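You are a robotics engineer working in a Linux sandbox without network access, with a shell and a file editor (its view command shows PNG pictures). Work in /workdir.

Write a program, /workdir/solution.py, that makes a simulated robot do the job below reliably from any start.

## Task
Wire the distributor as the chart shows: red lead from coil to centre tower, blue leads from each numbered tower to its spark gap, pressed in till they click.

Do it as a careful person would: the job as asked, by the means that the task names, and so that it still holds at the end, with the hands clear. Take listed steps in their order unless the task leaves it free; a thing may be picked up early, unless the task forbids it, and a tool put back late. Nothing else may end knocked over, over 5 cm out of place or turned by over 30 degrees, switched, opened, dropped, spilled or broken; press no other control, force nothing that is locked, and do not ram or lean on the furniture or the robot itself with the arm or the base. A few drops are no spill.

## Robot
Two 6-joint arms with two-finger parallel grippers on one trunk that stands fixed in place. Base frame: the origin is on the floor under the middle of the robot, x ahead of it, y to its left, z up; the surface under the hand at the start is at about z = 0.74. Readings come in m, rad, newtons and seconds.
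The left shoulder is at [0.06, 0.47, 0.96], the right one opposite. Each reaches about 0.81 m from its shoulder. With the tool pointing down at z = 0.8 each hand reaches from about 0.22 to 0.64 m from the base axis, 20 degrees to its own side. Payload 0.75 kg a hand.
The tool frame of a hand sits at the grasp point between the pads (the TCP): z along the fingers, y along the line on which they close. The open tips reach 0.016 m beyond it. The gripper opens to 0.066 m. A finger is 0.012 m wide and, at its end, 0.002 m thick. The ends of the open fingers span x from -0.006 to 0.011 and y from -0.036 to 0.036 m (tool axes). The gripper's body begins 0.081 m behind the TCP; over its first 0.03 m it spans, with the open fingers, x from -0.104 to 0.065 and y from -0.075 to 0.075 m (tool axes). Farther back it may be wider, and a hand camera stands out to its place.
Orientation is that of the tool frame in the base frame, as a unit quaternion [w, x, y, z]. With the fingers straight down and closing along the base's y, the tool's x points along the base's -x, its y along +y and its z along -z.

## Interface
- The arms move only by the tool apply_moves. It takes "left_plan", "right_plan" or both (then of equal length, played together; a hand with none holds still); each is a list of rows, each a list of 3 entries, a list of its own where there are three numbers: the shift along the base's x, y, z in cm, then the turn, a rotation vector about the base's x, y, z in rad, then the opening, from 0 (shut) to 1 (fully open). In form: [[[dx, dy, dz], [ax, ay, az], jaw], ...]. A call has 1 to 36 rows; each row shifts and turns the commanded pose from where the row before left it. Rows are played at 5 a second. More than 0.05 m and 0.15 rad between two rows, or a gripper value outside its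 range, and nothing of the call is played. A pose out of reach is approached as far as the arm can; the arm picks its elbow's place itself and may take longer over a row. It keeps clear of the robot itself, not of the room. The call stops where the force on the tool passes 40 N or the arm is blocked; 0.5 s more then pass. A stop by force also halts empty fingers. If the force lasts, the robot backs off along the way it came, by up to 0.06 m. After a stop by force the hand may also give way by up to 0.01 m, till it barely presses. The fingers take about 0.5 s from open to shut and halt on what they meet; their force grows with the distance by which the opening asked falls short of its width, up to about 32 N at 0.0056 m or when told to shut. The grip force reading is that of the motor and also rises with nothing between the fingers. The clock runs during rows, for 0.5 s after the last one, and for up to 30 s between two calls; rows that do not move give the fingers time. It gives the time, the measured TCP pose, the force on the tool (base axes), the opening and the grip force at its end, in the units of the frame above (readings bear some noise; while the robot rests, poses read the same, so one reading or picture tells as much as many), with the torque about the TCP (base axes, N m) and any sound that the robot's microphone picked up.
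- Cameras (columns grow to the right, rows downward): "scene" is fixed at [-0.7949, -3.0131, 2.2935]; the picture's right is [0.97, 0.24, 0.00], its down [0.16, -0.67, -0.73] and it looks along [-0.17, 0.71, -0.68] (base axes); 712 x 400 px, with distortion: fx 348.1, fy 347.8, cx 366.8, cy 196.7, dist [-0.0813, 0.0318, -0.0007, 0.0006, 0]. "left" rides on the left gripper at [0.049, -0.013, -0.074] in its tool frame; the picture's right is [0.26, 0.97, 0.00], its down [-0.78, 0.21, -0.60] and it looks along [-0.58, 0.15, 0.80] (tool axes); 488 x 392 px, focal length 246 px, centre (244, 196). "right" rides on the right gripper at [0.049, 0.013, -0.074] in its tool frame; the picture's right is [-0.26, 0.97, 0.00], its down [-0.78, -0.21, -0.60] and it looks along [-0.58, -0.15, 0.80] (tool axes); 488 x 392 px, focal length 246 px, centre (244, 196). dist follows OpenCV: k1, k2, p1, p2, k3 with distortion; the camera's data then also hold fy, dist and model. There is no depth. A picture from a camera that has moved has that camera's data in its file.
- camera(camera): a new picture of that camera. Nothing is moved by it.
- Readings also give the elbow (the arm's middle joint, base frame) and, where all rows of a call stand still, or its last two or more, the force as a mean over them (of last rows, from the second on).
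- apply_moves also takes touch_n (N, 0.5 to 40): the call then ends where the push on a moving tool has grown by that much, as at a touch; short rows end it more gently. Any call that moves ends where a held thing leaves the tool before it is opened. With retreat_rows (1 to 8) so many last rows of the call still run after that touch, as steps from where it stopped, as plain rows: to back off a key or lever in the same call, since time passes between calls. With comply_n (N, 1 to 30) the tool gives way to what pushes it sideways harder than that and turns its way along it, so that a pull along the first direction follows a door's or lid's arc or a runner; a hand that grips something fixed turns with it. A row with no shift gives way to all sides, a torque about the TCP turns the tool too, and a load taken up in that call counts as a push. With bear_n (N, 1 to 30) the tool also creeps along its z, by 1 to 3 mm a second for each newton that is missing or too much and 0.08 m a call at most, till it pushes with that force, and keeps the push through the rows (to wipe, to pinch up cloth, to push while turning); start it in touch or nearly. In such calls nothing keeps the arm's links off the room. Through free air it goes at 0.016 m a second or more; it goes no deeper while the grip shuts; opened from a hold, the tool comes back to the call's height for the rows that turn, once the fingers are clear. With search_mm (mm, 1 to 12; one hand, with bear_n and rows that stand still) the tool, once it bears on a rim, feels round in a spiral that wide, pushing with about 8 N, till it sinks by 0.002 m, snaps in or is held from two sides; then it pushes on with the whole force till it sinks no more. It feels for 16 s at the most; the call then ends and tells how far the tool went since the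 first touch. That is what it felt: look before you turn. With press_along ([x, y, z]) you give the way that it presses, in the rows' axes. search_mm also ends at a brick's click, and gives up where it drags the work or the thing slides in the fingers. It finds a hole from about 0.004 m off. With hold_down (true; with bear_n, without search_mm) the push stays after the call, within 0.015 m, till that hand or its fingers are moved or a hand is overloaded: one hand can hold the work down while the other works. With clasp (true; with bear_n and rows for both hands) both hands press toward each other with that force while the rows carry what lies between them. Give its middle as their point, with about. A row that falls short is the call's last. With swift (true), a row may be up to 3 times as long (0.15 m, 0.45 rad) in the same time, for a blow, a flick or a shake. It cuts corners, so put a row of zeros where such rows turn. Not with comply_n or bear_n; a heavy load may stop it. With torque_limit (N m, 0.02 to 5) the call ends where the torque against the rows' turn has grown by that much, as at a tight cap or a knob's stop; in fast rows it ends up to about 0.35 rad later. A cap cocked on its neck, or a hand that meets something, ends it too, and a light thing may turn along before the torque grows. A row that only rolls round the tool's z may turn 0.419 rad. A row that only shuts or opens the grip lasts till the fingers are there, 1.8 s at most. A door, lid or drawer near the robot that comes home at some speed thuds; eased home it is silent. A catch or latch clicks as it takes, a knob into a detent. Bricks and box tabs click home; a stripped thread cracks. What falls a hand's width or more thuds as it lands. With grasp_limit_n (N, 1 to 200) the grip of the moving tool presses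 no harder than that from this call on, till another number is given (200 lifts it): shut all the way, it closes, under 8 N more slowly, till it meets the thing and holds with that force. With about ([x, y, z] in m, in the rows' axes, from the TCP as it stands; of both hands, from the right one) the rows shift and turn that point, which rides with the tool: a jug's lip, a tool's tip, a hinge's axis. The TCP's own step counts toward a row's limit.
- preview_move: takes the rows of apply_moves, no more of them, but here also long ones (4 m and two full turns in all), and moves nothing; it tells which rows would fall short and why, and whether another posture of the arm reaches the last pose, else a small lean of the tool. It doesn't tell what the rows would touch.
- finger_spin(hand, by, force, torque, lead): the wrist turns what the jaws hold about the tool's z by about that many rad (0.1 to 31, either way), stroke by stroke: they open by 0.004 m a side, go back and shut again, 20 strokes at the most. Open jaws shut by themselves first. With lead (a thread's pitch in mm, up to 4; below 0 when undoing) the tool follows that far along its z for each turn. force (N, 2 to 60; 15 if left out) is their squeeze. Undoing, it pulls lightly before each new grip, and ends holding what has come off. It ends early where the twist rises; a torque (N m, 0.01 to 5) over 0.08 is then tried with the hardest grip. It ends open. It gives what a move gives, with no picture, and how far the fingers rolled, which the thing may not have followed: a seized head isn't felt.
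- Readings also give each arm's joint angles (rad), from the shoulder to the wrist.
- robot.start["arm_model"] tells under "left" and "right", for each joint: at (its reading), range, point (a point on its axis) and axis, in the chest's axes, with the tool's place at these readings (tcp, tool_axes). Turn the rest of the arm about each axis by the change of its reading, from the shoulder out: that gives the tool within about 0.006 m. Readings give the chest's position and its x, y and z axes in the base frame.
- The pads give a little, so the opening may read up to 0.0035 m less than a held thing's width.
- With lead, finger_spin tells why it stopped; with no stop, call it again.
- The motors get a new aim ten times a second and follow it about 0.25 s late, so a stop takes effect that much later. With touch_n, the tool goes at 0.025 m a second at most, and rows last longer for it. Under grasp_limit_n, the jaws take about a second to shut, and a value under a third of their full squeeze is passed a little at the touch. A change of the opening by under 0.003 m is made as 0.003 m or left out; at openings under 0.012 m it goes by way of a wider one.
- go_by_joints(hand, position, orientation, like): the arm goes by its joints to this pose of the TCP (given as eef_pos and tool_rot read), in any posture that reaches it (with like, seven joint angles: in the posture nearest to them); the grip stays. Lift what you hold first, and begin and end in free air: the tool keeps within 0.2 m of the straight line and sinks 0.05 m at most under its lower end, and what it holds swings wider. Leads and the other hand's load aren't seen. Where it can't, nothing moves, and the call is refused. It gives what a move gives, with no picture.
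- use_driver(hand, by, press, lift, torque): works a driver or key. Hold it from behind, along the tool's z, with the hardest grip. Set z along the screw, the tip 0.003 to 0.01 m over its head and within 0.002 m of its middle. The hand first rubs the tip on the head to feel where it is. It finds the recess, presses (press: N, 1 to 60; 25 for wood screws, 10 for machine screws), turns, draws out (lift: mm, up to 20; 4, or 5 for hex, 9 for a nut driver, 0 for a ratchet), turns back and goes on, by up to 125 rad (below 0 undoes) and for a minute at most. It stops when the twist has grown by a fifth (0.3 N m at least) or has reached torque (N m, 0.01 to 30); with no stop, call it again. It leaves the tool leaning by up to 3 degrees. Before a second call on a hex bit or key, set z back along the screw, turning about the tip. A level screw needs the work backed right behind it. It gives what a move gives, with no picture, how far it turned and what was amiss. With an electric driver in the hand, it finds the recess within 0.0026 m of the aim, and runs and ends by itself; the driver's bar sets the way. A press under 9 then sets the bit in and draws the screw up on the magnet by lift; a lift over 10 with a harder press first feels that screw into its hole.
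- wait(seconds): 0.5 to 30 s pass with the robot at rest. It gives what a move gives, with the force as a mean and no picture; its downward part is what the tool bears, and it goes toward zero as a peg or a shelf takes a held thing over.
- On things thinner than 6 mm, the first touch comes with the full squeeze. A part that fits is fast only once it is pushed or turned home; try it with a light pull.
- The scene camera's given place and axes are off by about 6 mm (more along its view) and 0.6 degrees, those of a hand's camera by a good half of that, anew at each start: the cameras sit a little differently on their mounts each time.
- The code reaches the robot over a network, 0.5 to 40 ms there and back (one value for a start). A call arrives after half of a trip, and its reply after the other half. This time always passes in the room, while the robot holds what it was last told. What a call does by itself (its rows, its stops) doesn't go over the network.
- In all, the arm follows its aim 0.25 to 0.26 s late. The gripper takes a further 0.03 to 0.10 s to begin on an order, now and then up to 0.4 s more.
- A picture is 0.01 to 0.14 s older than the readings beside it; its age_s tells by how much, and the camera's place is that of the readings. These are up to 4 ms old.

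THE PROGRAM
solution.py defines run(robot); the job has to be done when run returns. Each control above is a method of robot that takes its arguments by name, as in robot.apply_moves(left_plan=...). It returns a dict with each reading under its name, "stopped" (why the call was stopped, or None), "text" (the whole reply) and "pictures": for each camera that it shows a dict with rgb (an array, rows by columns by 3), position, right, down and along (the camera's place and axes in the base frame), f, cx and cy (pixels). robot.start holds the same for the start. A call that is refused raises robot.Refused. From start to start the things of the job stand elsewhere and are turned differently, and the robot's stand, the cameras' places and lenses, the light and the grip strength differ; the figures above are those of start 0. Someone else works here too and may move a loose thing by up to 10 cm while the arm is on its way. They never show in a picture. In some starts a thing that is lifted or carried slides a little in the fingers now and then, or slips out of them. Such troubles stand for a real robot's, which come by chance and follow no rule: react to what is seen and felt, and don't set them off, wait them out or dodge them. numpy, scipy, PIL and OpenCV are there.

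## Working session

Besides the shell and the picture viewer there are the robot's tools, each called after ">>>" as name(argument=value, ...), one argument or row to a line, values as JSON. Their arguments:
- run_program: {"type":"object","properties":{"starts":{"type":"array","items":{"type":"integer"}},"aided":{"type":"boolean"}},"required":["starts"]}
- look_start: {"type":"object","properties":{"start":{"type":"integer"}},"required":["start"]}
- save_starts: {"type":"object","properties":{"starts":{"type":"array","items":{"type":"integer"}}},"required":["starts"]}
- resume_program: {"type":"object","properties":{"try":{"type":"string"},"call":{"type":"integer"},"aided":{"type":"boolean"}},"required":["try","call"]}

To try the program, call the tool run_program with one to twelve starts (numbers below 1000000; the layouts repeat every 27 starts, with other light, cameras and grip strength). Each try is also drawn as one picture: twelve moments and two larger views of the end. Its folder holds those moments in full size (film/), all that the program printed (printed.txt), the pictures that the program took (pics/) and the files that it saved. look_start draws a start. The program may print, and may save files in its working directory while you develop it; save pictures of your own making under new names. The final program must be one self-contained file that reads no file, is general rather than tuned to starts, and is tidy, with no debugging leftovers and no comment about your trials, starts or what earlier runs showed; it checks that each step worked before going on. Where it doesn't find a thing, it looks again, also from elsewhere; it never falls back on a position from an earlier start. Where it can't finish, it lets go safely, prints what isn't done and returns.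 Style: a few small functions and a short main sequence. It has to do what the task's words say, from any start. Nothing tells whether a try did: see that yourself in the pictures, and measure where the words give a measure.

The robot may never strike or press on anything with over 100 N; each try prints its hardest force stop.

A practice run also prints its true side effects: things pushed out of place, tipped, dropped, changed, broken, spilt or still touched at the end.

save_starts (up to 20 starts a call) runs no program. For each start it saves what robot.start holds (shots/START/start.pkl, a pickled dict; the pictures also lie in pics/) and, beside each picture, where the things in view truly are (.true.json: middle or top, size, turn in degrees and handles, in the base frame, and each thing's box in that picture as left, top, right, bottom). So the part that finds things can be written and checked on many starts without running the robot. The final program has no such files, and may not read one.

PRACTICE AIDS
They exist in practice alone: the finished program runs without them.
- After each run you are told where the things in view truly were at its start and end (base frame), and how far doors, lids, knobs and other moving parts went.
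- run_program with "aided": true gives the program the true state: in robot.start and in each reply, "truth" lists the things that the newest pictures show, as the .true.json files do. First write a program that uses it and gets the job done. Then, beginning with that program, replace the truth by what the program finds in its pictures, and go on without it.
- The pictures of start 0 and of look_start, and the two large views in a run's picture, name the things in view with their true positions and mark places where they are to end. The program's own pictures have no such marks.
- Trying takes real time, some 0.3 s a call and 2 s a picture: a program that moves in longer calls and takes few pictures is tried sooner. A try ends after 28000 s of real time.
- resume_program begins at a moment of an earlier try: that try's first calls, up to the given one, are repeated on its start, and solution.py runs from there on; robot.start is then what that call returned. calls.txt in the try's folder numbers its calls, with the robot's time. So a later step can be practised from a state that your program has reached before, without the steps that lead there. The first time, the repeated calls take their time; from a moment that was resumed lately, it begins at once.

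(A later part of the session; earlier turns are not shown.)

```bash
cd /workdir && ls && wc -l src/*.py && cat src/a_head.py src/b_view.py src/c_board.py
```

```text
__pycache__
dev
mk.sh
mont.py
notes.txt
pics
runs
shots
solution.py
src
src_old3
src_old4
src_old5
src_old6
src_old7
src_old8
start0
   63 src/a_head.py
   86 src/b_view.py
  119 src/c_board.py
  159 src/d_boot.py
  227 src/e_arm.py
  227 src/f_bench.py
  370 src/g_grip.py
  186 src/h_plug.py
  226 src/i_main.py
 1663 total
"""Wires the distributor test board: coil to centre tower, and each numbered tower to its spark gap.

The arms' readings are too coarse for a 7 mm hole, so every fine move is measured in the picture of the
hand that makes it: outline models of the board and of a boot are fitted to the picture's edges.
Lengths are in metres unless a table says mm.
"""
import re
from collections import namedtuple
from contextlib import suppress
from functools import lru_cache
from itertools import combinations

import cv2
import numpy as np
from scipy.optimize import least_squares
from scipy.spatial.distance import cdist
from scipy.spatial.transform import Rotation

MM = 0.001
DEG = np.pi / 180
TABLE = 0.74
EX, EY, EZ = np.eye(3)


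class Trouble(Exception):
    """A step did not work."""


# ---------------------------------------------------------------- geometry

def turn(vector):
    return cv2.Rodrigues(np.asarray(vector, float))[0]


def turn_of(matrix):
    return Rotation.from_matrix(matrix).as_rotvec()


def unit(v):
    return v / np.linalg.norm(v, axis=-1, keepdims=True)


def level(angle):
    return np.array([np.cos(angle), np.sin(angle), 0.0])


def bearing(v):
    return np.arctan2(v[1], v[0])


def wrap(angle):
    return (angle + np.pi) % (2 * np.pi) - np.pi


def tool_axes(heading, pitch):
    """Fingers straight down at pitch 0; they point along the heading as the pitch grows."""
    return turn(EZ * heading) @ turn(-EY * pitch) @ np.diag([-1.0, 1.0, -1.0])


def fan(axis, about, step, count):
    """A direction, turned about another by so many steps either way."""
    return [turn(unit(about) * step * k) @ axis for k in range(-count, count + 1)]


# ---------------------------------------------------------------- pictures

class View:
    """A picture with its camera's place (eye) and axes (columns: right, down, along)."""

    def __init__(self, picture):
        self.rgb = picture["rgb"].astype(np.float32) / 255
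        self.lab = cv2.GaussianBlur(cv2.cvtColor(self.rgb, cv2.COLOR_RGB2Lab), (0, 0), 0.8)
        self.size = np.array(self.rgb.shape[1::-1])
        self.f = picture["f"]
        self.centre = np.array([picture["cx"], picture["cy"]]) - 0.5
        self.eye = np.array(picture["position"], float)
        self.axes = Rotation.from_matrix(np.array([picture[k] for k in ("right", "down", "along")]).T).as_matrix()
        self.edge_maps = self.board = None

    def project(self, points):
        q = (points - self.eye) @ self.axes
        return self.f * q[..., :2] / np.maximum(q[..., 2:], 1e-3) + self.centre

    def ray(self, pixel):
        return unit(self.axes @ np.append((pixel - self.centre) / self.f, 1))

    def outline(self, points, tangents):
        """Pixels and edge normals of outline points, and which of them lie in the picture."""
        pixels = self.project(points)
        along = unit(self.project(points + 1e-4 * tangents) - pixels + 1e-9)
        return pixels, along[:, ::-1] * [-1, 1], ((pixels > 4) & (pixels < self.size - 5)).all(axis=1)

    def nearest_edges(self, pixels, normals, reach):
        """Looks along each normal for an edge; gives its place and a weight."""
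        steps = np.arange(-reach - 1, reach + 1.1, 0.5)
        line = pixels[:, None] + steps[:, None] * normals[:, None]
        colours = sum(sample(self.lab, line + k * normals[:, None, ::-1] * [-1, 1]) for k in (-1, 0, 1)) / 3
        slope = np.linalg.norm(colours[:, 2:] - colours[:, :-2], axis=2)
        before, at, after, steps = slope[:, :-2], slope[:, 1:-1], slope[:, 2:], steps[2:-2]
        merit = np.where((at > before) & (at >= after), np.minimum(at, 12) * np.exp(-(steps / reach) ** 2), 0)
        best = np.arange(len(pixels)), merit.argmax(axis=1)
        offset = steps[best[1]] + 0.25 * (before - after)[best] / np.minimum((before - 2 * at + after)[best], -1e-6)
        weight = np.clip((at[best] - 1.2) / 5, 0, 1) * (merit[best] > 0)
        return pixels + np.clip(offset, -reach, reach)[:, None] * normals, weight

    def best_shift(self, pixels, normals, reach):
        """The shift in pixels that lays an outline best on edges of its own direction, and its score."""
        if self.edge_maps is None:
            gx, gy = cv2.Sobel(self.lab, -1, 1, 0) / 8, cv2.Sobel(self.lab, -1, 0, 1) / 8
            slopes = [np.linalg.norm(gx * np.cos(a) + gy * np.sin(a), axis=2) for a in np.arange(8) * np.pi / 8]
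            self.edge_maps = [np.pad(cv2.GaussianBlur((on - off) / (on + off + 4), (0, 0), 1.2), 64)
                              for on, off in zip(slopes, slopes[4:] + slopes[:4])]
        kinds = np.round(np.arctan2(normals[:, 1], normals[:, 0]) * 8 / np.pi).astype(int) % 8
        side = 2 * reach + 1
        score = np.zeros((side, side), np.float32)
        for (u, v), kind in zip(np.round(pixels).astype(int) + 64 - reach, kinds):
            score += self.edge_maps[kind][v:v + side, u:u + side]
        v, u = np.unravel_index(score.argmax(), score.shape)
        return np.array([u, v]) - reach, float(score.max())


def sample(image, pixels):
    pixels = pixels.astype(np.float32)
    return cv2.remap(image, pixels[..., 0], pixels[..., 1], cv2.INTER_LINEAR, borderMode=cv2.BORDER_REPLICATE)


def circle(centre, radius, count, u=EX, v=EY):
    """Points and tangents."""
    a = np.linspace(0, 2 * np.pi, count, endpoint=False)[:, None]
    return centre + radius * (np.cos(a) * u + np.sin(a) * v), np.cos(a) * v - np.sin(a) * u


def segment(a, b, count):
    """Points and tangents."""
    return a + (np.arange(count)[:, None] + 0.5) / count * (b - a), np.tile(unit(b - a), (count, 1))


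def flanks(eye, foot, axis, length, r0, r1, count):
    """The two silhouette lines of a cone's frustum."""
    height = (eye - foot) @ axis
    across = eye - foot - height * axis
    c = np.clip((r0 + (r1 - r0) * height / length) / np.linalg.norm(across), -1, 1)
    u, v = c * unit(across), np.sqrt(1 - c * c) * np.cross(axis, unit(across))
    return [segment(foot + r0 * w, foot + length * axis + r1 * w, count) for w in (u + v, u - v)]


def joined(parts):
    return np.vstack([p for p, _ in parts]), np.vstack([t for _, t in parts])


# ---------------------------------------------------------------- the board

# In mm from the middle of the plate's underside; x runs from the spark gaps to the distributor.
SOCKETS = {"coil": (48.5, 118, 145), "centre tower": (48.5, 13, 148),
           "tower 1": (72.5, 37, 142), "tower 2": (24.5, 37, 142),
           "tower 3": (72.5, -11, 142), "tower 4": (24.5, -11, 142),
           **{f"gap {n}": (-63.7, 81 - 53 * n, 79) for n in (1, 2, 3, 4)}}
POST_FEET = {"coil": 118, "gap": 49.6, "tower": 122, "centre": 122}
POSTS = [(x, y, POST_FEET[name.split()[0]], z, 9.3, 9) for name, (x, y, z) in SOCKETS.items()]
BODIES = [(48.5, 13, 88.5, 122, 50, 46.3), (48.5, 13, 61, 88.5, 43.7, 43.7),
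          (48.5, 118, 14, 109, 27.6, 27.6), (48.5, 118, 109, 118, 27.6, 20.4)]
ROUND_PARTS = np.array(POSTS + BODIES) * MM                      # x, y, foot, top, radius at foot and top
BOXES = np.array([[(-101.6, -159.6, 0), (104.4, 156.3, 14)], [(-101.5, -157.8, 14), (-42.2, 57.4, 49.6)]]) * MM


def fixed_board_edges():
    parts = []
    for x, y, z0, z1, r0, r1 in ROUND_PARTS:
        count = 16 if r0 < 0.02 else 36
        parts += [circle(np.array([x, y, z0]), r0, count), circle(np.array([x, y, z1]), r1, count)]
    for name, top in SOCKETS.items():
        parts.append(circle(np.array(top) * MM, 3.7 * MM, 12))
        if name.startswith("gap"):
            parts.append(circle(np.array([-101.5, top[1], 32.2]) * MM, 10.9 * MM, 12, EY, EZ))
    parts += [circle(np.array([48.5, 118, z]) * MM, 27.6 * MM, 36) for z in (44.2, 70.4)]
    for (x0, y0, _), (x1, y1, z) in BOXES:
        corners = np.array([[x0, y0, z], [x1, y0, z], [x1, y1, z], [x0, y1, z]])
        parts += [segment(a, b, int(np.linalg.norm(b - a) / 0.008)) for a, b in zip(corners, np.roll(corners, 1, 0))]
    return parts


BOARD_EDGES = fixed_board_edges()


def hidden_by_board(points, eye):
    """Which points the board's own parts hide from the eye (all in the board's frame)."""
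    sight = eye - points + 1e-9
    hidden = np.zeros(len(points), bool)
    for x, y, z0, z1, r0, r1 in ROUND_PARTS:
        a, b = (z0 + 3e-4 - points[:, 2]) / sight[:, 2], (z1 - 3e-4 - points[:, 2]) / sight[:, 2]
        first, last = np.maximum(np.minimum(a, b), 0), np.minimum(np.maximum(a, b), 1)
        t = (([x, y] - points[:, :2]) * sight[:, :2]).sum(axis=1) / (sight[:, :2] ** 2).sum(axis=1)
        q = points + np.clip(t, first, last)[:, None] * sight
        radius = r0 + (r1 - r0) * (q[:, 2] - z0) / (z1 - z0)
        hidden |= (first < last) & (np.hypot(q[:, 0] - x, q[:, 1] - y) < radius - 3e-4)
    for low, high in BOXES:
        a, b = (low + 5e-4 - points) / sight, (high - 5e-4 - points) / sight
        hidden |= np.maximum(np.minimum(a, b).max(axis=1), 0) < np.minimum(np.maximum(a, b).min(axis=1), 1)
    return hidden


class Board:
    def __init__(self, x, y, yaw):
        self.origin, self.yaw, self.axes = np.array([x, y, TABLE]), yaw, turn(EZ * yaw)

    def world(self, points):
        return points @ self.axes.T + self.origin

    def local(self, points):
        return (points - self.origin) @ self.axes

    def socket(self, name):
        return self.world(np.array(SOCKETS[name]) * MM)

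    def edges(self, view):
        """The points of the board's edges that the view should show, their pixels and edge normals."""
        eye = self.local(view.eye)
        parts = list(BOARD_EDGES)
        for x, y, z0, z1, r0, r1 in ROUND_PARTS:
            parts += flanks(eye, np.array([x, y, z0]), EZ, z1 - z0, r0, r1, int((z1 - z0) / 0.005) + 2)
        points, tangents = joined(parts)
        pixels, normals, inside = view.outline(self.world(points), tangents @ self.axes.T)
        inside[inside] = ~hidden_by_board(points[inside], eye)
        return self.world(points[inside]), pixels[inside], normals[inside]

    def align(self, view, reaches=(6, 5, 4, 3, 2, 2), sway=0.01, swing=0.04):
        """Corrects the view's camera pose till the board's edges fit; gives how many of them do."""
        eye0, axes0, agree = view.eye, view.axes, 0
        for reach in reaches:
            points, pixels, normals = self.edges(view)
            if len(points) < 30:
                return 0
            found, weight = view.nearest_edges(pixels, normals, reach)
            for _ in range(4):
                arm = points - view.eye
                depth = arm @ view.axes[:, 2]
                pixels = view.project(points)
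                miss = ((found - pixels) * normals).sum(axis=1)
                slope = np.c_[view.f * normals, -((pixels - view.centre) * normals).sum(axis=1)] @ view.axes.T
                slope = -np.c_[slope, np.cross(arm, slope)] / depth[:, None]
                w = weight / (1 + (miss * 4 / reach) ** 2)
                prior = np.repeat([sway, swing], 3) ** -2.0
                drift = np.r_[view.eye - eye0, turn_of(view.axes @ axes0.T)]
                step = np.linalg.solve(slope.T @ (w[:, None] * slope) + np.diag(prior),
                                       slope.T @ (w * miss) - prior * drift)
                view.eye, view.axes = view.eye + step[:3], turn(step[3:]) @ view.axes
            agree = float(weight @ (np.abs(miss) < 0.7))
        return agree


def search_board(view):
    """Finds the board anywhere before the robot; gives the camera's pose in the board's frame and the fit."""
    guesses = []
    for x in np.arange(0.40, 0.61, 0.05):
        for y in np.arange(-0.20, 0.21, 0.05):
            for yaw in np.arange(-30, 31, 6) * DEG:
                _, pixels, normals = Board(x, y, yaw).edges(view)
                shift, score = view.best_shift(pixels[::2], normals[::2], 22)
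                guesses.append((score, x, y, yaw, *shift))
    read, fits = (view.eye, view.axes), []
    for _, x, y, yaw, du, dv in sorted(guesses, reverse=True)[:6]:
        board = Board(x, y, yaw)
        view.axes = view.axes @ turn(np.array([dv, -du, 0]) / view.f)
        agree = board.align(view, (8, 6, 5, 4, 3, 2, 2), 0.03, 0.1)
        fits.append((agree, board.local(view.eye), board.axes.T @ view.axes))
        view.eye, view.axes = read
    return max(fits, key=lambda fit: fit[0])
```

```bash
cd /workdir && cat src/d_boot.py src/e_arm.py
```

```text
# ---------------------------------------------------------------- the boots

# Distance from the pin's tip and radius, in mm: chamfer, pin, body, cone.
BOOT = np.array([(0, 1.6), (1.8, 3.2), (14, 3.2), (14, 8), (38, 8), (54, 4.2)]) * MM
PIN = 14 * MM
# Spots (along, across) that should be black, brass and cable, and pairs of spots on either side of the outline.
BLACK_SPOTS = np.array([(s, t) for s in (19, 25, 31, 37) for t in (-5, 0, 5)] + [(43, -3), (43, 3), (49, 0)]) * MM
BRASS_SPOTS = np.array([(s, t) for s in (3, 6, 9) for t in (-1.5, 1.5)]) * MM
CABLE_SPOTS = np.array([(58, 0), (61, 0), (64, 0)]) * MM
FLANK_PAIRS = np.array([[(s, k * (r - 2.5)), (s, k * (r + 3))] for k in (1, -1)
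                        for s, r in ((18, 8), (25, 8), (32, 8), (38, 8), (44, 6.5), (50, 5.2))]) * MM
END_PAIRS = np.array([[(s, 0), (s, t)] for s in (4, 8, 62) for t in (-7, 7)]
                     + [[(17, 6), (10, 7)], [(17, -6), (10, -7)], [(3, 0), (-4, 0)], [(49, 0), (59, 0)]]) * MM


def ramp(x, low, high):
    return np.clip((x - low) / (high - low), 0, 1)


def colour_maps(view):
    """How black, brass, red and blue each pixel is."""
    r, g, b = cv2.GaussianBlur(view.rgb, (0, 0), 0.8).transpose(2, 0, 1)
    top = np.maximum(np.maximum(r, g), b)
    light = np.percentile(top, 92)
    scale = top + 0.04
    black = ramp(top / light, 0.62, 0.42) * ramp((top - np.minimum(np.minimum(r, g), b)) / light, 0.16, 0.08)
    brass = ramp((g - b) / scale, 0.14, 0.30) * ramp((r - g) / scale, 0.42, 0.30) * ramp((r - g) / scale, -0.04, 0.03)
    red = ramp((r - g) / scale, 0.25, 0.50)
    blue = ramp((b - r) / scale, 0.20, 0.45)
    return np.dstack([black, brass, red, blue])


def boot_scores(view, maps, tips, axis):
    """For each guess, how much it looks like a boot, and how red and how blue its cable is."""
    across = unit(np.cross(axis, tips - view.eye))

    def at(image, spots):
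        return sample(image, view.project(tips[:, None] + spots[:, :1] * axis + spots[:, 1:] * across[:, None]))

    flanks, ends = (ramp(np.linalg.norm(at(view.lab, pairs[:, 0]) - at(view.lab, pairs[:, 1]), axis=2), 2, 10).mean(axis=1)
                    for pairs in (FLANK_PAIRS, END_PAIRS))
    black, brass, cable = (at(maps, spots).mean(axis=1) for spots in (BLACK_SPOTS, BRASS_SPOTS, CABLE_SPOTS))
    return flanks * ends * black[:, 0] ** 2 * (0.5 + 0.5 * brass[:, 1]) * (0.3 + 0.7 * cable[:, 2:].max(axis=1)), cable[:, 2:]


class Boot:
    """A boot by its pin's tip and its axis, which points from the tip to the cable."""

    def __init__(self, tip, axis, colour=None):
        self.tip, self.axis, self.colour = tip, unit(axis), colour

    def at(self, distance):
        return self.tip + distance * self.axis

    def overlaps(self, other, eye):
        """Whether the two look like one boot from there."""
        mine, theirs = (unit(np.array([boot.at(s) for s in (0.022, 0.032, 0.042)]) - eye) for boot in (self, other))
        return np.linalg.norm(mine[:, None] - theirs, axis=2).min() * np.linalg.norm(self.tip - eye) < 0.008

    def edges(self, eye):
        parts = []
        for (s0, r0), (s1, r1), count in zip(BOOT[[0, 1, 3, 4]], BOOT[[1, 2, 4, 5]], (1, 6, 9, 7)):
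            parts += flanks(eye, self.at(s0), self.axis, s1 - s0, r0, r1, count)
        across = unit(np.cross(self.axis, eye - self.tip))
        near = np.cross(across, self.axis)
        for (s, r), count in zip(BOOT[[0, 3, 5]], (4, 9, 5)):
            side = 1 if s > PIN or (eye - self.at(s)) @ self.axis > 0 else -1
            a = np.linspace(-1, 1, count)[:, None]
            parts.append((self.at(s) + r * (side * np.cos(a) * near + np.sin(a) * across),
                          np.cos(a) * across - side * np.sin(a) * near))
        return joined(parts)

    def moved(self, step):
        middle, axis = self.at(0.027) + step[:3], turn(step[3:]) @ self.axis
        return Boot(middle - 0.027 * axis, axis, self.colour)

    def fitted(self, views, belief, reaches=(5, 4, 3, 2, 2)):
        """Fits the outline to the views' edges; belief(boot) gives what else is known, in standard deviations.

        Blur and the fingers falsify the boot's width, so that is left free and its length tells the range.
        """
        boot, swell = self, 0.04
        for reach in reaches:
            marks, in_sight = [], 0
            for view in views:
                points, tangents = boot.edges(view.eye)
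                arms = points - boot.at(0.027)
                radial = arms - np.outer(arms @ boot.axis, boot.axis)
                pixels, normals, inside = view.outline(points + swell * radial, tangents)
                found, weight = view.nearest_edges(pixels, normals, reach)
                if view.board:
                    inside &= ~hidden_by_board(view.board.local(points), view.board.local(view.eye))
                marks.append((view, arms, radial, found, normals, weight * inside))
                in_sight += max(inside.sum(), 0.7 * len(inside))

            def misses(x):
                middle, spin = boot.at(0.027) + x[:3], turn(x[3:6])
                return np.concatenate([((view.project(middle + (arms + x[6] * radial) @ spin.T) - found) * normals).sum(axis=1)
                                       for view, arms, radial, found, normals, _ in marks])

            def costs(x):
                miss = misses(x)
                return np.r_[np.sqrt(weights) * miss / (1 + (miss * 4 / reach) ** 2) ** 0.4,
                             belief(boot.moved(x[:6])), x[3:6], (x[6] - 0.04) / 0.08]

            weights = np.concatenate([mark[-1] for mark in marks])
            x = least_squares(costs, np.r_[np.zeros(6), swell], x_scale=[1e-3] * 3 + [0.03] * 4, max_nfev=8).x
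            agree = float(weights @ (np.abs(misses(x)) < 0.8)) / in_sight
            boot, swell = boot.moved(x[:6]), x[6]
        boot.agree, boot.swell = agree, swell
        return boot


def best_boots(view, middles, axes, least, most):
    """The boots that the view shows, out of all pairs of these middles and axes, best first."""
    maps, guesses = colour_maps(view), []

    def colours(points):
        pixels = view.project(points)
        inside = ((pixels > 0) & (pixels < view.size)).all(axis=1)
        return maps[tuple((pixels * inside[:, None]).astype(int).T[::-1])] * inside[:, None]

    middles = middles[colours(middles)[:, 0] > 0.5]
    for axis in axes:
        tips = middles[colours(middles + 0.033 * axis)[:, 2:].max(axis=1) > 0.15][:30000] - 0.027 * axis
        if len(tips):
            score, cable = boot_scores(view, maps, tips, axis)
            guesses += [(score[i], tips[i], axis, cable[i]) for i in np.flatnonzero(score > least)]
    boots = []
    for score, tip, axis, (red, blue) in sorted(guesses, key=lambda guess: -guess[0])[:3000]:
        boot = Boot(tip, axis, "red" if red > blue else "blue")
        boot.score = score
        if len(boots) < most and not any(boot.overlaps(other, view.eye) for other in boots):
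            boots.append(boot)
    return boots


def likeness(view, boot):
    """How sure a fitted boot is: about 2 for a plain one, below 1 for a dark patch beside a passing cable."""
    maps, across = colour_maps(view), unit(np.cross(boot.axis, boot.tip - view.eye))

    def at(image, spots):
        return sample(image, view.project(boot.tip + spots @ [boot.axis, across])[None])[0]

    ring = at(maps, circle(np.array([0.06, 0]), 0.011, 24, *np.eye(2))[0])[:, 2:].max(axis=1)
    passing = max(np.minimum(ring, np.roll(ring, k)).max() for k in range(9, 13))
    mottled = ramp(at(view.lab, BLACK_SPOTS * [1, 0.7]).std(axis=0).sum(), 5, 14)
    return (boot_scores(view, maps, boot.tip[None], boot.axis)[0][0] + boot.agree + 0.3 * at(maps, BRASS_SPOTS)[:, 1].max()
            - 0.5 * passing - 0.4 * mottled)


def grid(centre, *steps):
    """Points around a centre; each further argument is a step vector and how many steps to go either way."""
    points = centre[None]
    for vector, count in steps:
        points = (points[:, None] + np.arange(-count, count + 1)[:, None] * vector).reshape(-1, 3)
    return points


# ---------------------------------------------------------------- the arms

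UPPER_ARM, FOREARM, HAND = np.array([0.06, 0, 0.3]), 0.3, 0.2
TIPS = np.array([0.01, 0, 0.015])
FOLDED = 0.12                                                     # any nearer, the wrist would meet the shoulder
JOINT_LOW = np.array([-3.0, -1.75, 0.36, -2.75, 0.14, -2.9])
JOINT_HIGH = np.array([3.0, 1.2, 3.0, 2.75, 2.15, 2.9])
SLACK = np.array([0.003, 0.0145, 0.0075, 0.005, 0.005, 0.004])    # how far friction lets a joint trail its aim
SAG = np.array([0, 0.021, 0.007, 0, 0, 0])                        # how far the weight takes it past its aim
STIFFNESS = np.array([300, 240, 260, 90, 90, 90])                 # N m per rad
FULL_OPENING = 0.066
# Balls that fill a finger and the rest of the left hand: x, y, z in the tool's frame and radius, in mm.
FINGER = np.array([(6, 1, 13, 2.5), (0, 1, 13, 2.5), (9, 3, 1, 3.5), (-2, 3, 1, 3.5), (13, 4.5, -13, 5), (-6, 4.5, -14, 5),
                   (16, 6, -25, 6.5), (-12, 6, -28, 6.5), (19, 7.5, -36, 8), (23, 9, -49, 10), (-20, 9, -50, 10),
                   (0, 9, -52, 10), (12, 10, -70, 12), (-12, 10, -70, 12)]) * MM
PALM = np.array([*[(x, y, -89, 13) for x in (-9, 9) for y in np.linspace(-64, 64, 8)],
                 *[(x, y, -83, 6) for x in (-16, 16) for y in (-71, 71)],
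                 (0, 0, -120, 26), (0, 0, -160, 33), (0, 0, -200, 35), (54, -13, -79, 14), (33, -9, -88, 8),
                 (-42, 0, -115, 18), (-80, 0, -112, 28), (3, 0, -14, 8), (0, 0, -36, 10), (0, 0, -60, 10)]) * MM


class Arm:
    """One arm, moved in joint space; q holds its joint angles, corrected by the calibration."""

    def __init__(self, robot, name):
        self.robot, self.name, self.side = robot, name, 1 if name == "left" else -1
        self.shoulder = np.array([0.06, 0.47 * self.side, 0.96])
        self.signs = np.array([-self.side, 1, 1, -self.side, 1, -self.side])
        self.errors = np.zeros(12)                                # joint zeros, camera's shift, camera's turn
        self.read(robot.start if f"{name}_width" in robot.start else robot.wait(seconds=0.5))
        self.slack, self.sag = SLACK, SAG
        self.aim, self.lag = self.reading - SAG, np.zeros(6)
        self.opening, self.snaps = self.width, 0
        self.mount = self.held = self.taken_at = None

    def read(self, reply):
        self.reply = reply
        self.reading = np.array(reply[f"{self.name}_joint angles"])[[0, 1, 3, 4, 5, 6]] * self.signs
        self.width = reply[f"{self.name}_width"]
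        self.force = np.array(reply[f"{self.name}_contact_force"])
        self.torque = np.array(reply[f"{self.name}_wrist_torque"])

    @property
    def q(self):
        return self.reading + self.errors[:6]

    def pose(self, q=None):
        q = self.q if q is None else q
        upper = turn(EZ * q[0]) @ turn(EY * q[1])
        fore = upper @ turn(EY * q[2])
        axes = fore @ turn(EZ * q[3]) @ turn(EY * q[4]) @ turn(EZ * q[5])
        return self.shoulder + upper @ UPPER_ARM + FOREARM * fore[:, 2] + HAND * axes[:, 2], axes

    def stretch(self, point, axes):
        return np.linalg.norm(point - HAND * axes[:, 2] - self.shoulder)

    def solve(self, point, axes):
        """The joint angles for a tool pose, or None. The wrist is always bent the same way, so it never flips."""
        wrist, span, upper = point - HAND * axes[:, 2] - self.shoulder, self.stretch(point, axes), np.linalg.norm(UPPER_ARM)
        if span > 0.602 or np.hypot(*wrist[:2]) < FOLDED:
            return None
        crook = np.arctan2(UPPER_ARM[0], UPPER_ARM[2])
        shoulder = np.arccos(wrist[2] / span) - np.arccos((upper ** 2 + span ** 2 - FOREARM ** 2) / (2 * upper * span)) - crook
        elbow = np.pi - np.arccos((upper ** 2 + FOREARM ** 2 - span ** 2) / (2 * upper * FOREARM)) + crook
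        m = (turn(EZ * bearing(wrist)) @ turn(EY * (shoulder + elbow))).T @ axes
        q = np.array([bearing(wrist), shoulder, elbow, np.arctan2(m[1, 2], m[0, 2]),
                      np.arccos(np.clip(m[2, 2], -1, 1)), np.arctan2(m[2, 1], -m[2, 0])])
        return q if (q > JOINT_LOW).all() and (q < JOINT_HIGH).all() else None

    def place(self, offset, q=None):
        """Where a point is that rides with the tool."""
        point, axes = self.pose(q)
        return point + axes @ offset

    def jacobian(self, offset, q=None, joints=6):
        """How a point that rides with the tool moves with each joint."""
        q = self.q if q is None else q
        return (np.array([self.place(offset, q + step) for step in 1e-5 * np.eye(6)[:joints]]) - self.place(offset, q)).T / 1e-5

    def path(self, start, goal, speed=1.0):
        """Joint angles on the way between two: the wrist turns evenly while the fingertips go straight."""
        first, last = self.place(TIPS, start), self.place(TIPS, goal)
        count = int(max(np.linalg.norm(last - first) / 0.014, np.abs(goal - start).max() / 0.05) / speed) + 1
        path, swing = [], min(abs(goal[3] - start[3]), 2.6)
        for share in (1 - np.cos(np.linspace(0, np.pi, count + 1)[1:])) / 2:
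            q = start + share * (goal - start)
            q[4] = max(q[4] * np.cos(swing / 2) / np.cos((share - 0.5) * swing), JOINT_LOW[4])
            for _ in range(3):
                slope = self.jacobian(TIPS, q, 3)
                miss = first + share * (last - first) - self.place(TIPS, q)
                miss += max(FOLDED - (self.place(-HAND * EZ, q) + miss - self.shoulder) @ level(q[0]), 0) * level(q[0])
                q[:3] += np.linalg.solve(slope.T @ slope + 0.002 * np.eye(3), slope.T @ miss)
            path.append(np.clip(q, JOINT_LOW, JOINT_HIGH))
        return path[:-1] + [goal]

    def rows(self, step):
        """Moves the joints' aims by a step; gives it as one row, or as several where it is too long for that."""
        for parts in range(1, 200):
            poses = [self.pose(self.aim + share * step) for share in np.linspace(0, 1, parts + 1)]
            moves = np.array([(100 * (p1 - p0), turn_of(r1 @ r0.T)) for (p0, r0), (p1, r1) in zip(poses, poses[1:])])
            if (np.linalg.norm(moves, axis=2) < [4.2, 0.13]).all():
                break
        self.aim = self.aim + step
        return [[*move, float(np.clip(self.opening / FULL_OPENING, 0, 1))] for move in moves.tolist()]

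    def command(self, steps, rest=1):
        """Plays steps of the joints' aims, and counts the snaps that are heard meanwhile."""
        rows = [row for step in list(steps) + [np.zeros(6)] * rest for row in self.rows(step)]
        for first in range(0, len(rows), 36):
            self.read(self.robot.apply_moves(**{f"{self.name}_plan": rows[first:first + 36]}))
            text = self.reply["text"]
            self.snaps += bool(re.search(r"^heard.*(snap|click)", text, re.M))
            short = any(float(m) > 0.004 or float(rad) > 0.02 for m, rad in re.findall(r"short by ([\d.]+) m and ([\d.]+) rad", text))
            if short or self.reply["stopped"] or "commanded pose is now" in text:
                self.aim, self.lag = self.reading - self.sag * short, np.minimum(self.sag, self.slack)
                raise Trouble(f"the {self.name} arm did not get through its move ({self.reply['stopped'] or 'fell short'})")

    def take_up(self, change):
        """The step of the aims that makes this change of the joints in spite of their slack."""
        slack = np.where(np.abs(change) > 2e-4, self.slack * np.sign(change) - self.lag, 0)
        self.lag = self.lag + slack
        return change + slack

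    def feel_slack(self):
        """Rocks the joints a little in free air to learn their slack and sag in this posture."""
        trails = []
        for way in np.array([[1, 1, -1, 1, 1, 1], [-1, -1, 1, -1, -1, -1]]):
            self.command([(self.reading - self.sag + way * (1.3 * SLACK + 0.004) - self.aim) / 3] * 3)
            trails.append(self.aim - self.reading)
        self.sag, self.lag = -(trails[0] + trails[1]) / 2, (trails[1] - trails[0]) / 2
        self.slack = np.clip(np.abs(self.lag), 0.4 * SLACK, 1.6 * SLACK)
        note('  slack', (self.slack * 1e3).round(), (self.sag * 1e3).round())

    def relax(self):
        """Takes the load off the hand without moving it."""
        self.lag = np.zeros(6)
        self.command([(self.reading - self.sag - self.aim) / 3] * 3)

    def follow(self, path):
        self.command([self.take_up(step) for step in np.diff([self.q, *path], axis=0)])

    def move(self, q, speed=1.0):
        self.follow(self.path(self.q, q, speed))

    def reset(self, point, axes):
        """Goes to a pose in free air from any posture, and so learns exactly where the joints are aimed."""
        q, (*xyz, w) = self.solve(point, axes), Rotation.from_matrix(axes).as_quat()
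        try:
            self.read(self.robot.go_by_joints(hand=self.name, position=point.tolist(), orientation=[w, *xyz],
                                              like=np.insert(q * self.signs, 2, 0).tolist()))
        except self.robot.Refused as refusal:
            raise Trouble(f"the {self.name} arm can't go to its rest: {refusal}")
        self.aim = q
        self.lag = np.clip(q + self.sag - self.reading, -self.slack, self.slack)

    def go(self, point, axes=None, speed=1.0, within=0.006):
        q = self.solve(point, self.pose()[1] if axes is None else axes)
        if q is None:
            raise Trouble(f"the {self.name} arm can't reach {point.round(2)}")
        for _ in range(3):
            self.move(q, speed)
            if np.linalg.norm(self.pose()[0] - point) < within:
                break
            if np.linalg.norm(self.force) > 16:
                raise Trouble(f"something is in the {self.name} hand's way")

    def shift(self, vector, offset=np.zeros(3)):
        """A small move of a point that rides with the tool, made by the three big joints alone."""
        change = np.r_[np.linalg.solve(self.jacobian(offset)[:, :3], vector), 0, 0, 0]
        self.move(self.q + change, 0.5)

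    def lean(self, spin, offset):
        """A small turn about a point that rides with the tool."""
        spins = [turn_of(self.pose(self.q + step)[1] @ self.pose()[1].T) / 1e-5 for step in 1e-5 * np.eye(6)]
        slope = np.vstack([10 * self.jacobian(offset), np.transpose(spins)])
        self.move(self.q + np.linalg.solve(slope.T @ slope + 0.003 * np.eye(6), slope.T @ np.r_[0, 0, 0, spin]), 0.4)

    def lower(self, distance, offset):
        """Lets a point that rides with the tool down by the shoulder alone."""
        change = np.zeros(6)
        change[1] = -distance / self.jacobian(offset)[2, 1]
        step = self.take_up(change)
        step[[0, 2]] = -self.lag[[0, 2]]
        self.lag[[0, 2]] = 0
        self.command([step - change] + [change / 3] * 3)

    def grip(self, opening):
        self.opening = opening
        self.command([], rest=3)

    def release(self, opening):
        self.held = None
        self.grip(opening)

    def has_boot(self):
        return 0.011 < self.width < 0.019

    def camera_pose(self, reading, errors):
        point, axes = self.pose(reading + errors[:6])
        return point + axes @ (self.mount[0] + errors[6:9]), axes @ turn(errors[9:]) @ self.mount[1]

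    def look(self):
        view = View(self.robot.camera(camera=self.name)["pictures"][self.name])
        if self.mount is None:
            w, *xyz = self.reply[f"{self.name}_tool_rot"]
            axes = Rotation.from_quat([*xyz, w]).as_matrix()
            self.mount = axes.T @ (view.eye - self.reply[f"{self.name}_eef_pos"]), axes.T @ view.axes
        view.eye, view.axes = self.camera_pose(self.reading, self.errors)
        return view

    def seen_pose(self, view):
        """The tool's pose as it follows from a view whose camera pose has been corrected."""
        axes = view.axes @ (turn(self.errors[9:]) @ self.mount[1]).T
        return view.eye - axes @ (self.mount[0] + self.errors[6:9]), axes

    def watch_pose(self, point, heading, pitch, distance):
        """A tool pose that shows a point just beyond the fingertips."""
        axes = tool_axes(heading, pitch)
        return point - axes @ (np.array([0.0485, -0.013 * self.side, -0.074])
                               + distance * unit(np.array([-0.3, 0.1 * self.side, 0.95]))), axes

    def balls(self, point, axes, opening):
        """The hand as balls: centres and radii."""
        fingers = FINGER + [0, opening / 2, 0, 0]
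        balls = np.vstack([fingers, fingers * [1, -1, 1, 1], PALM * [1, self.side, 1, 1]])
        return point + balls[:, :3] @ axes.T, balls[:, 3]
```

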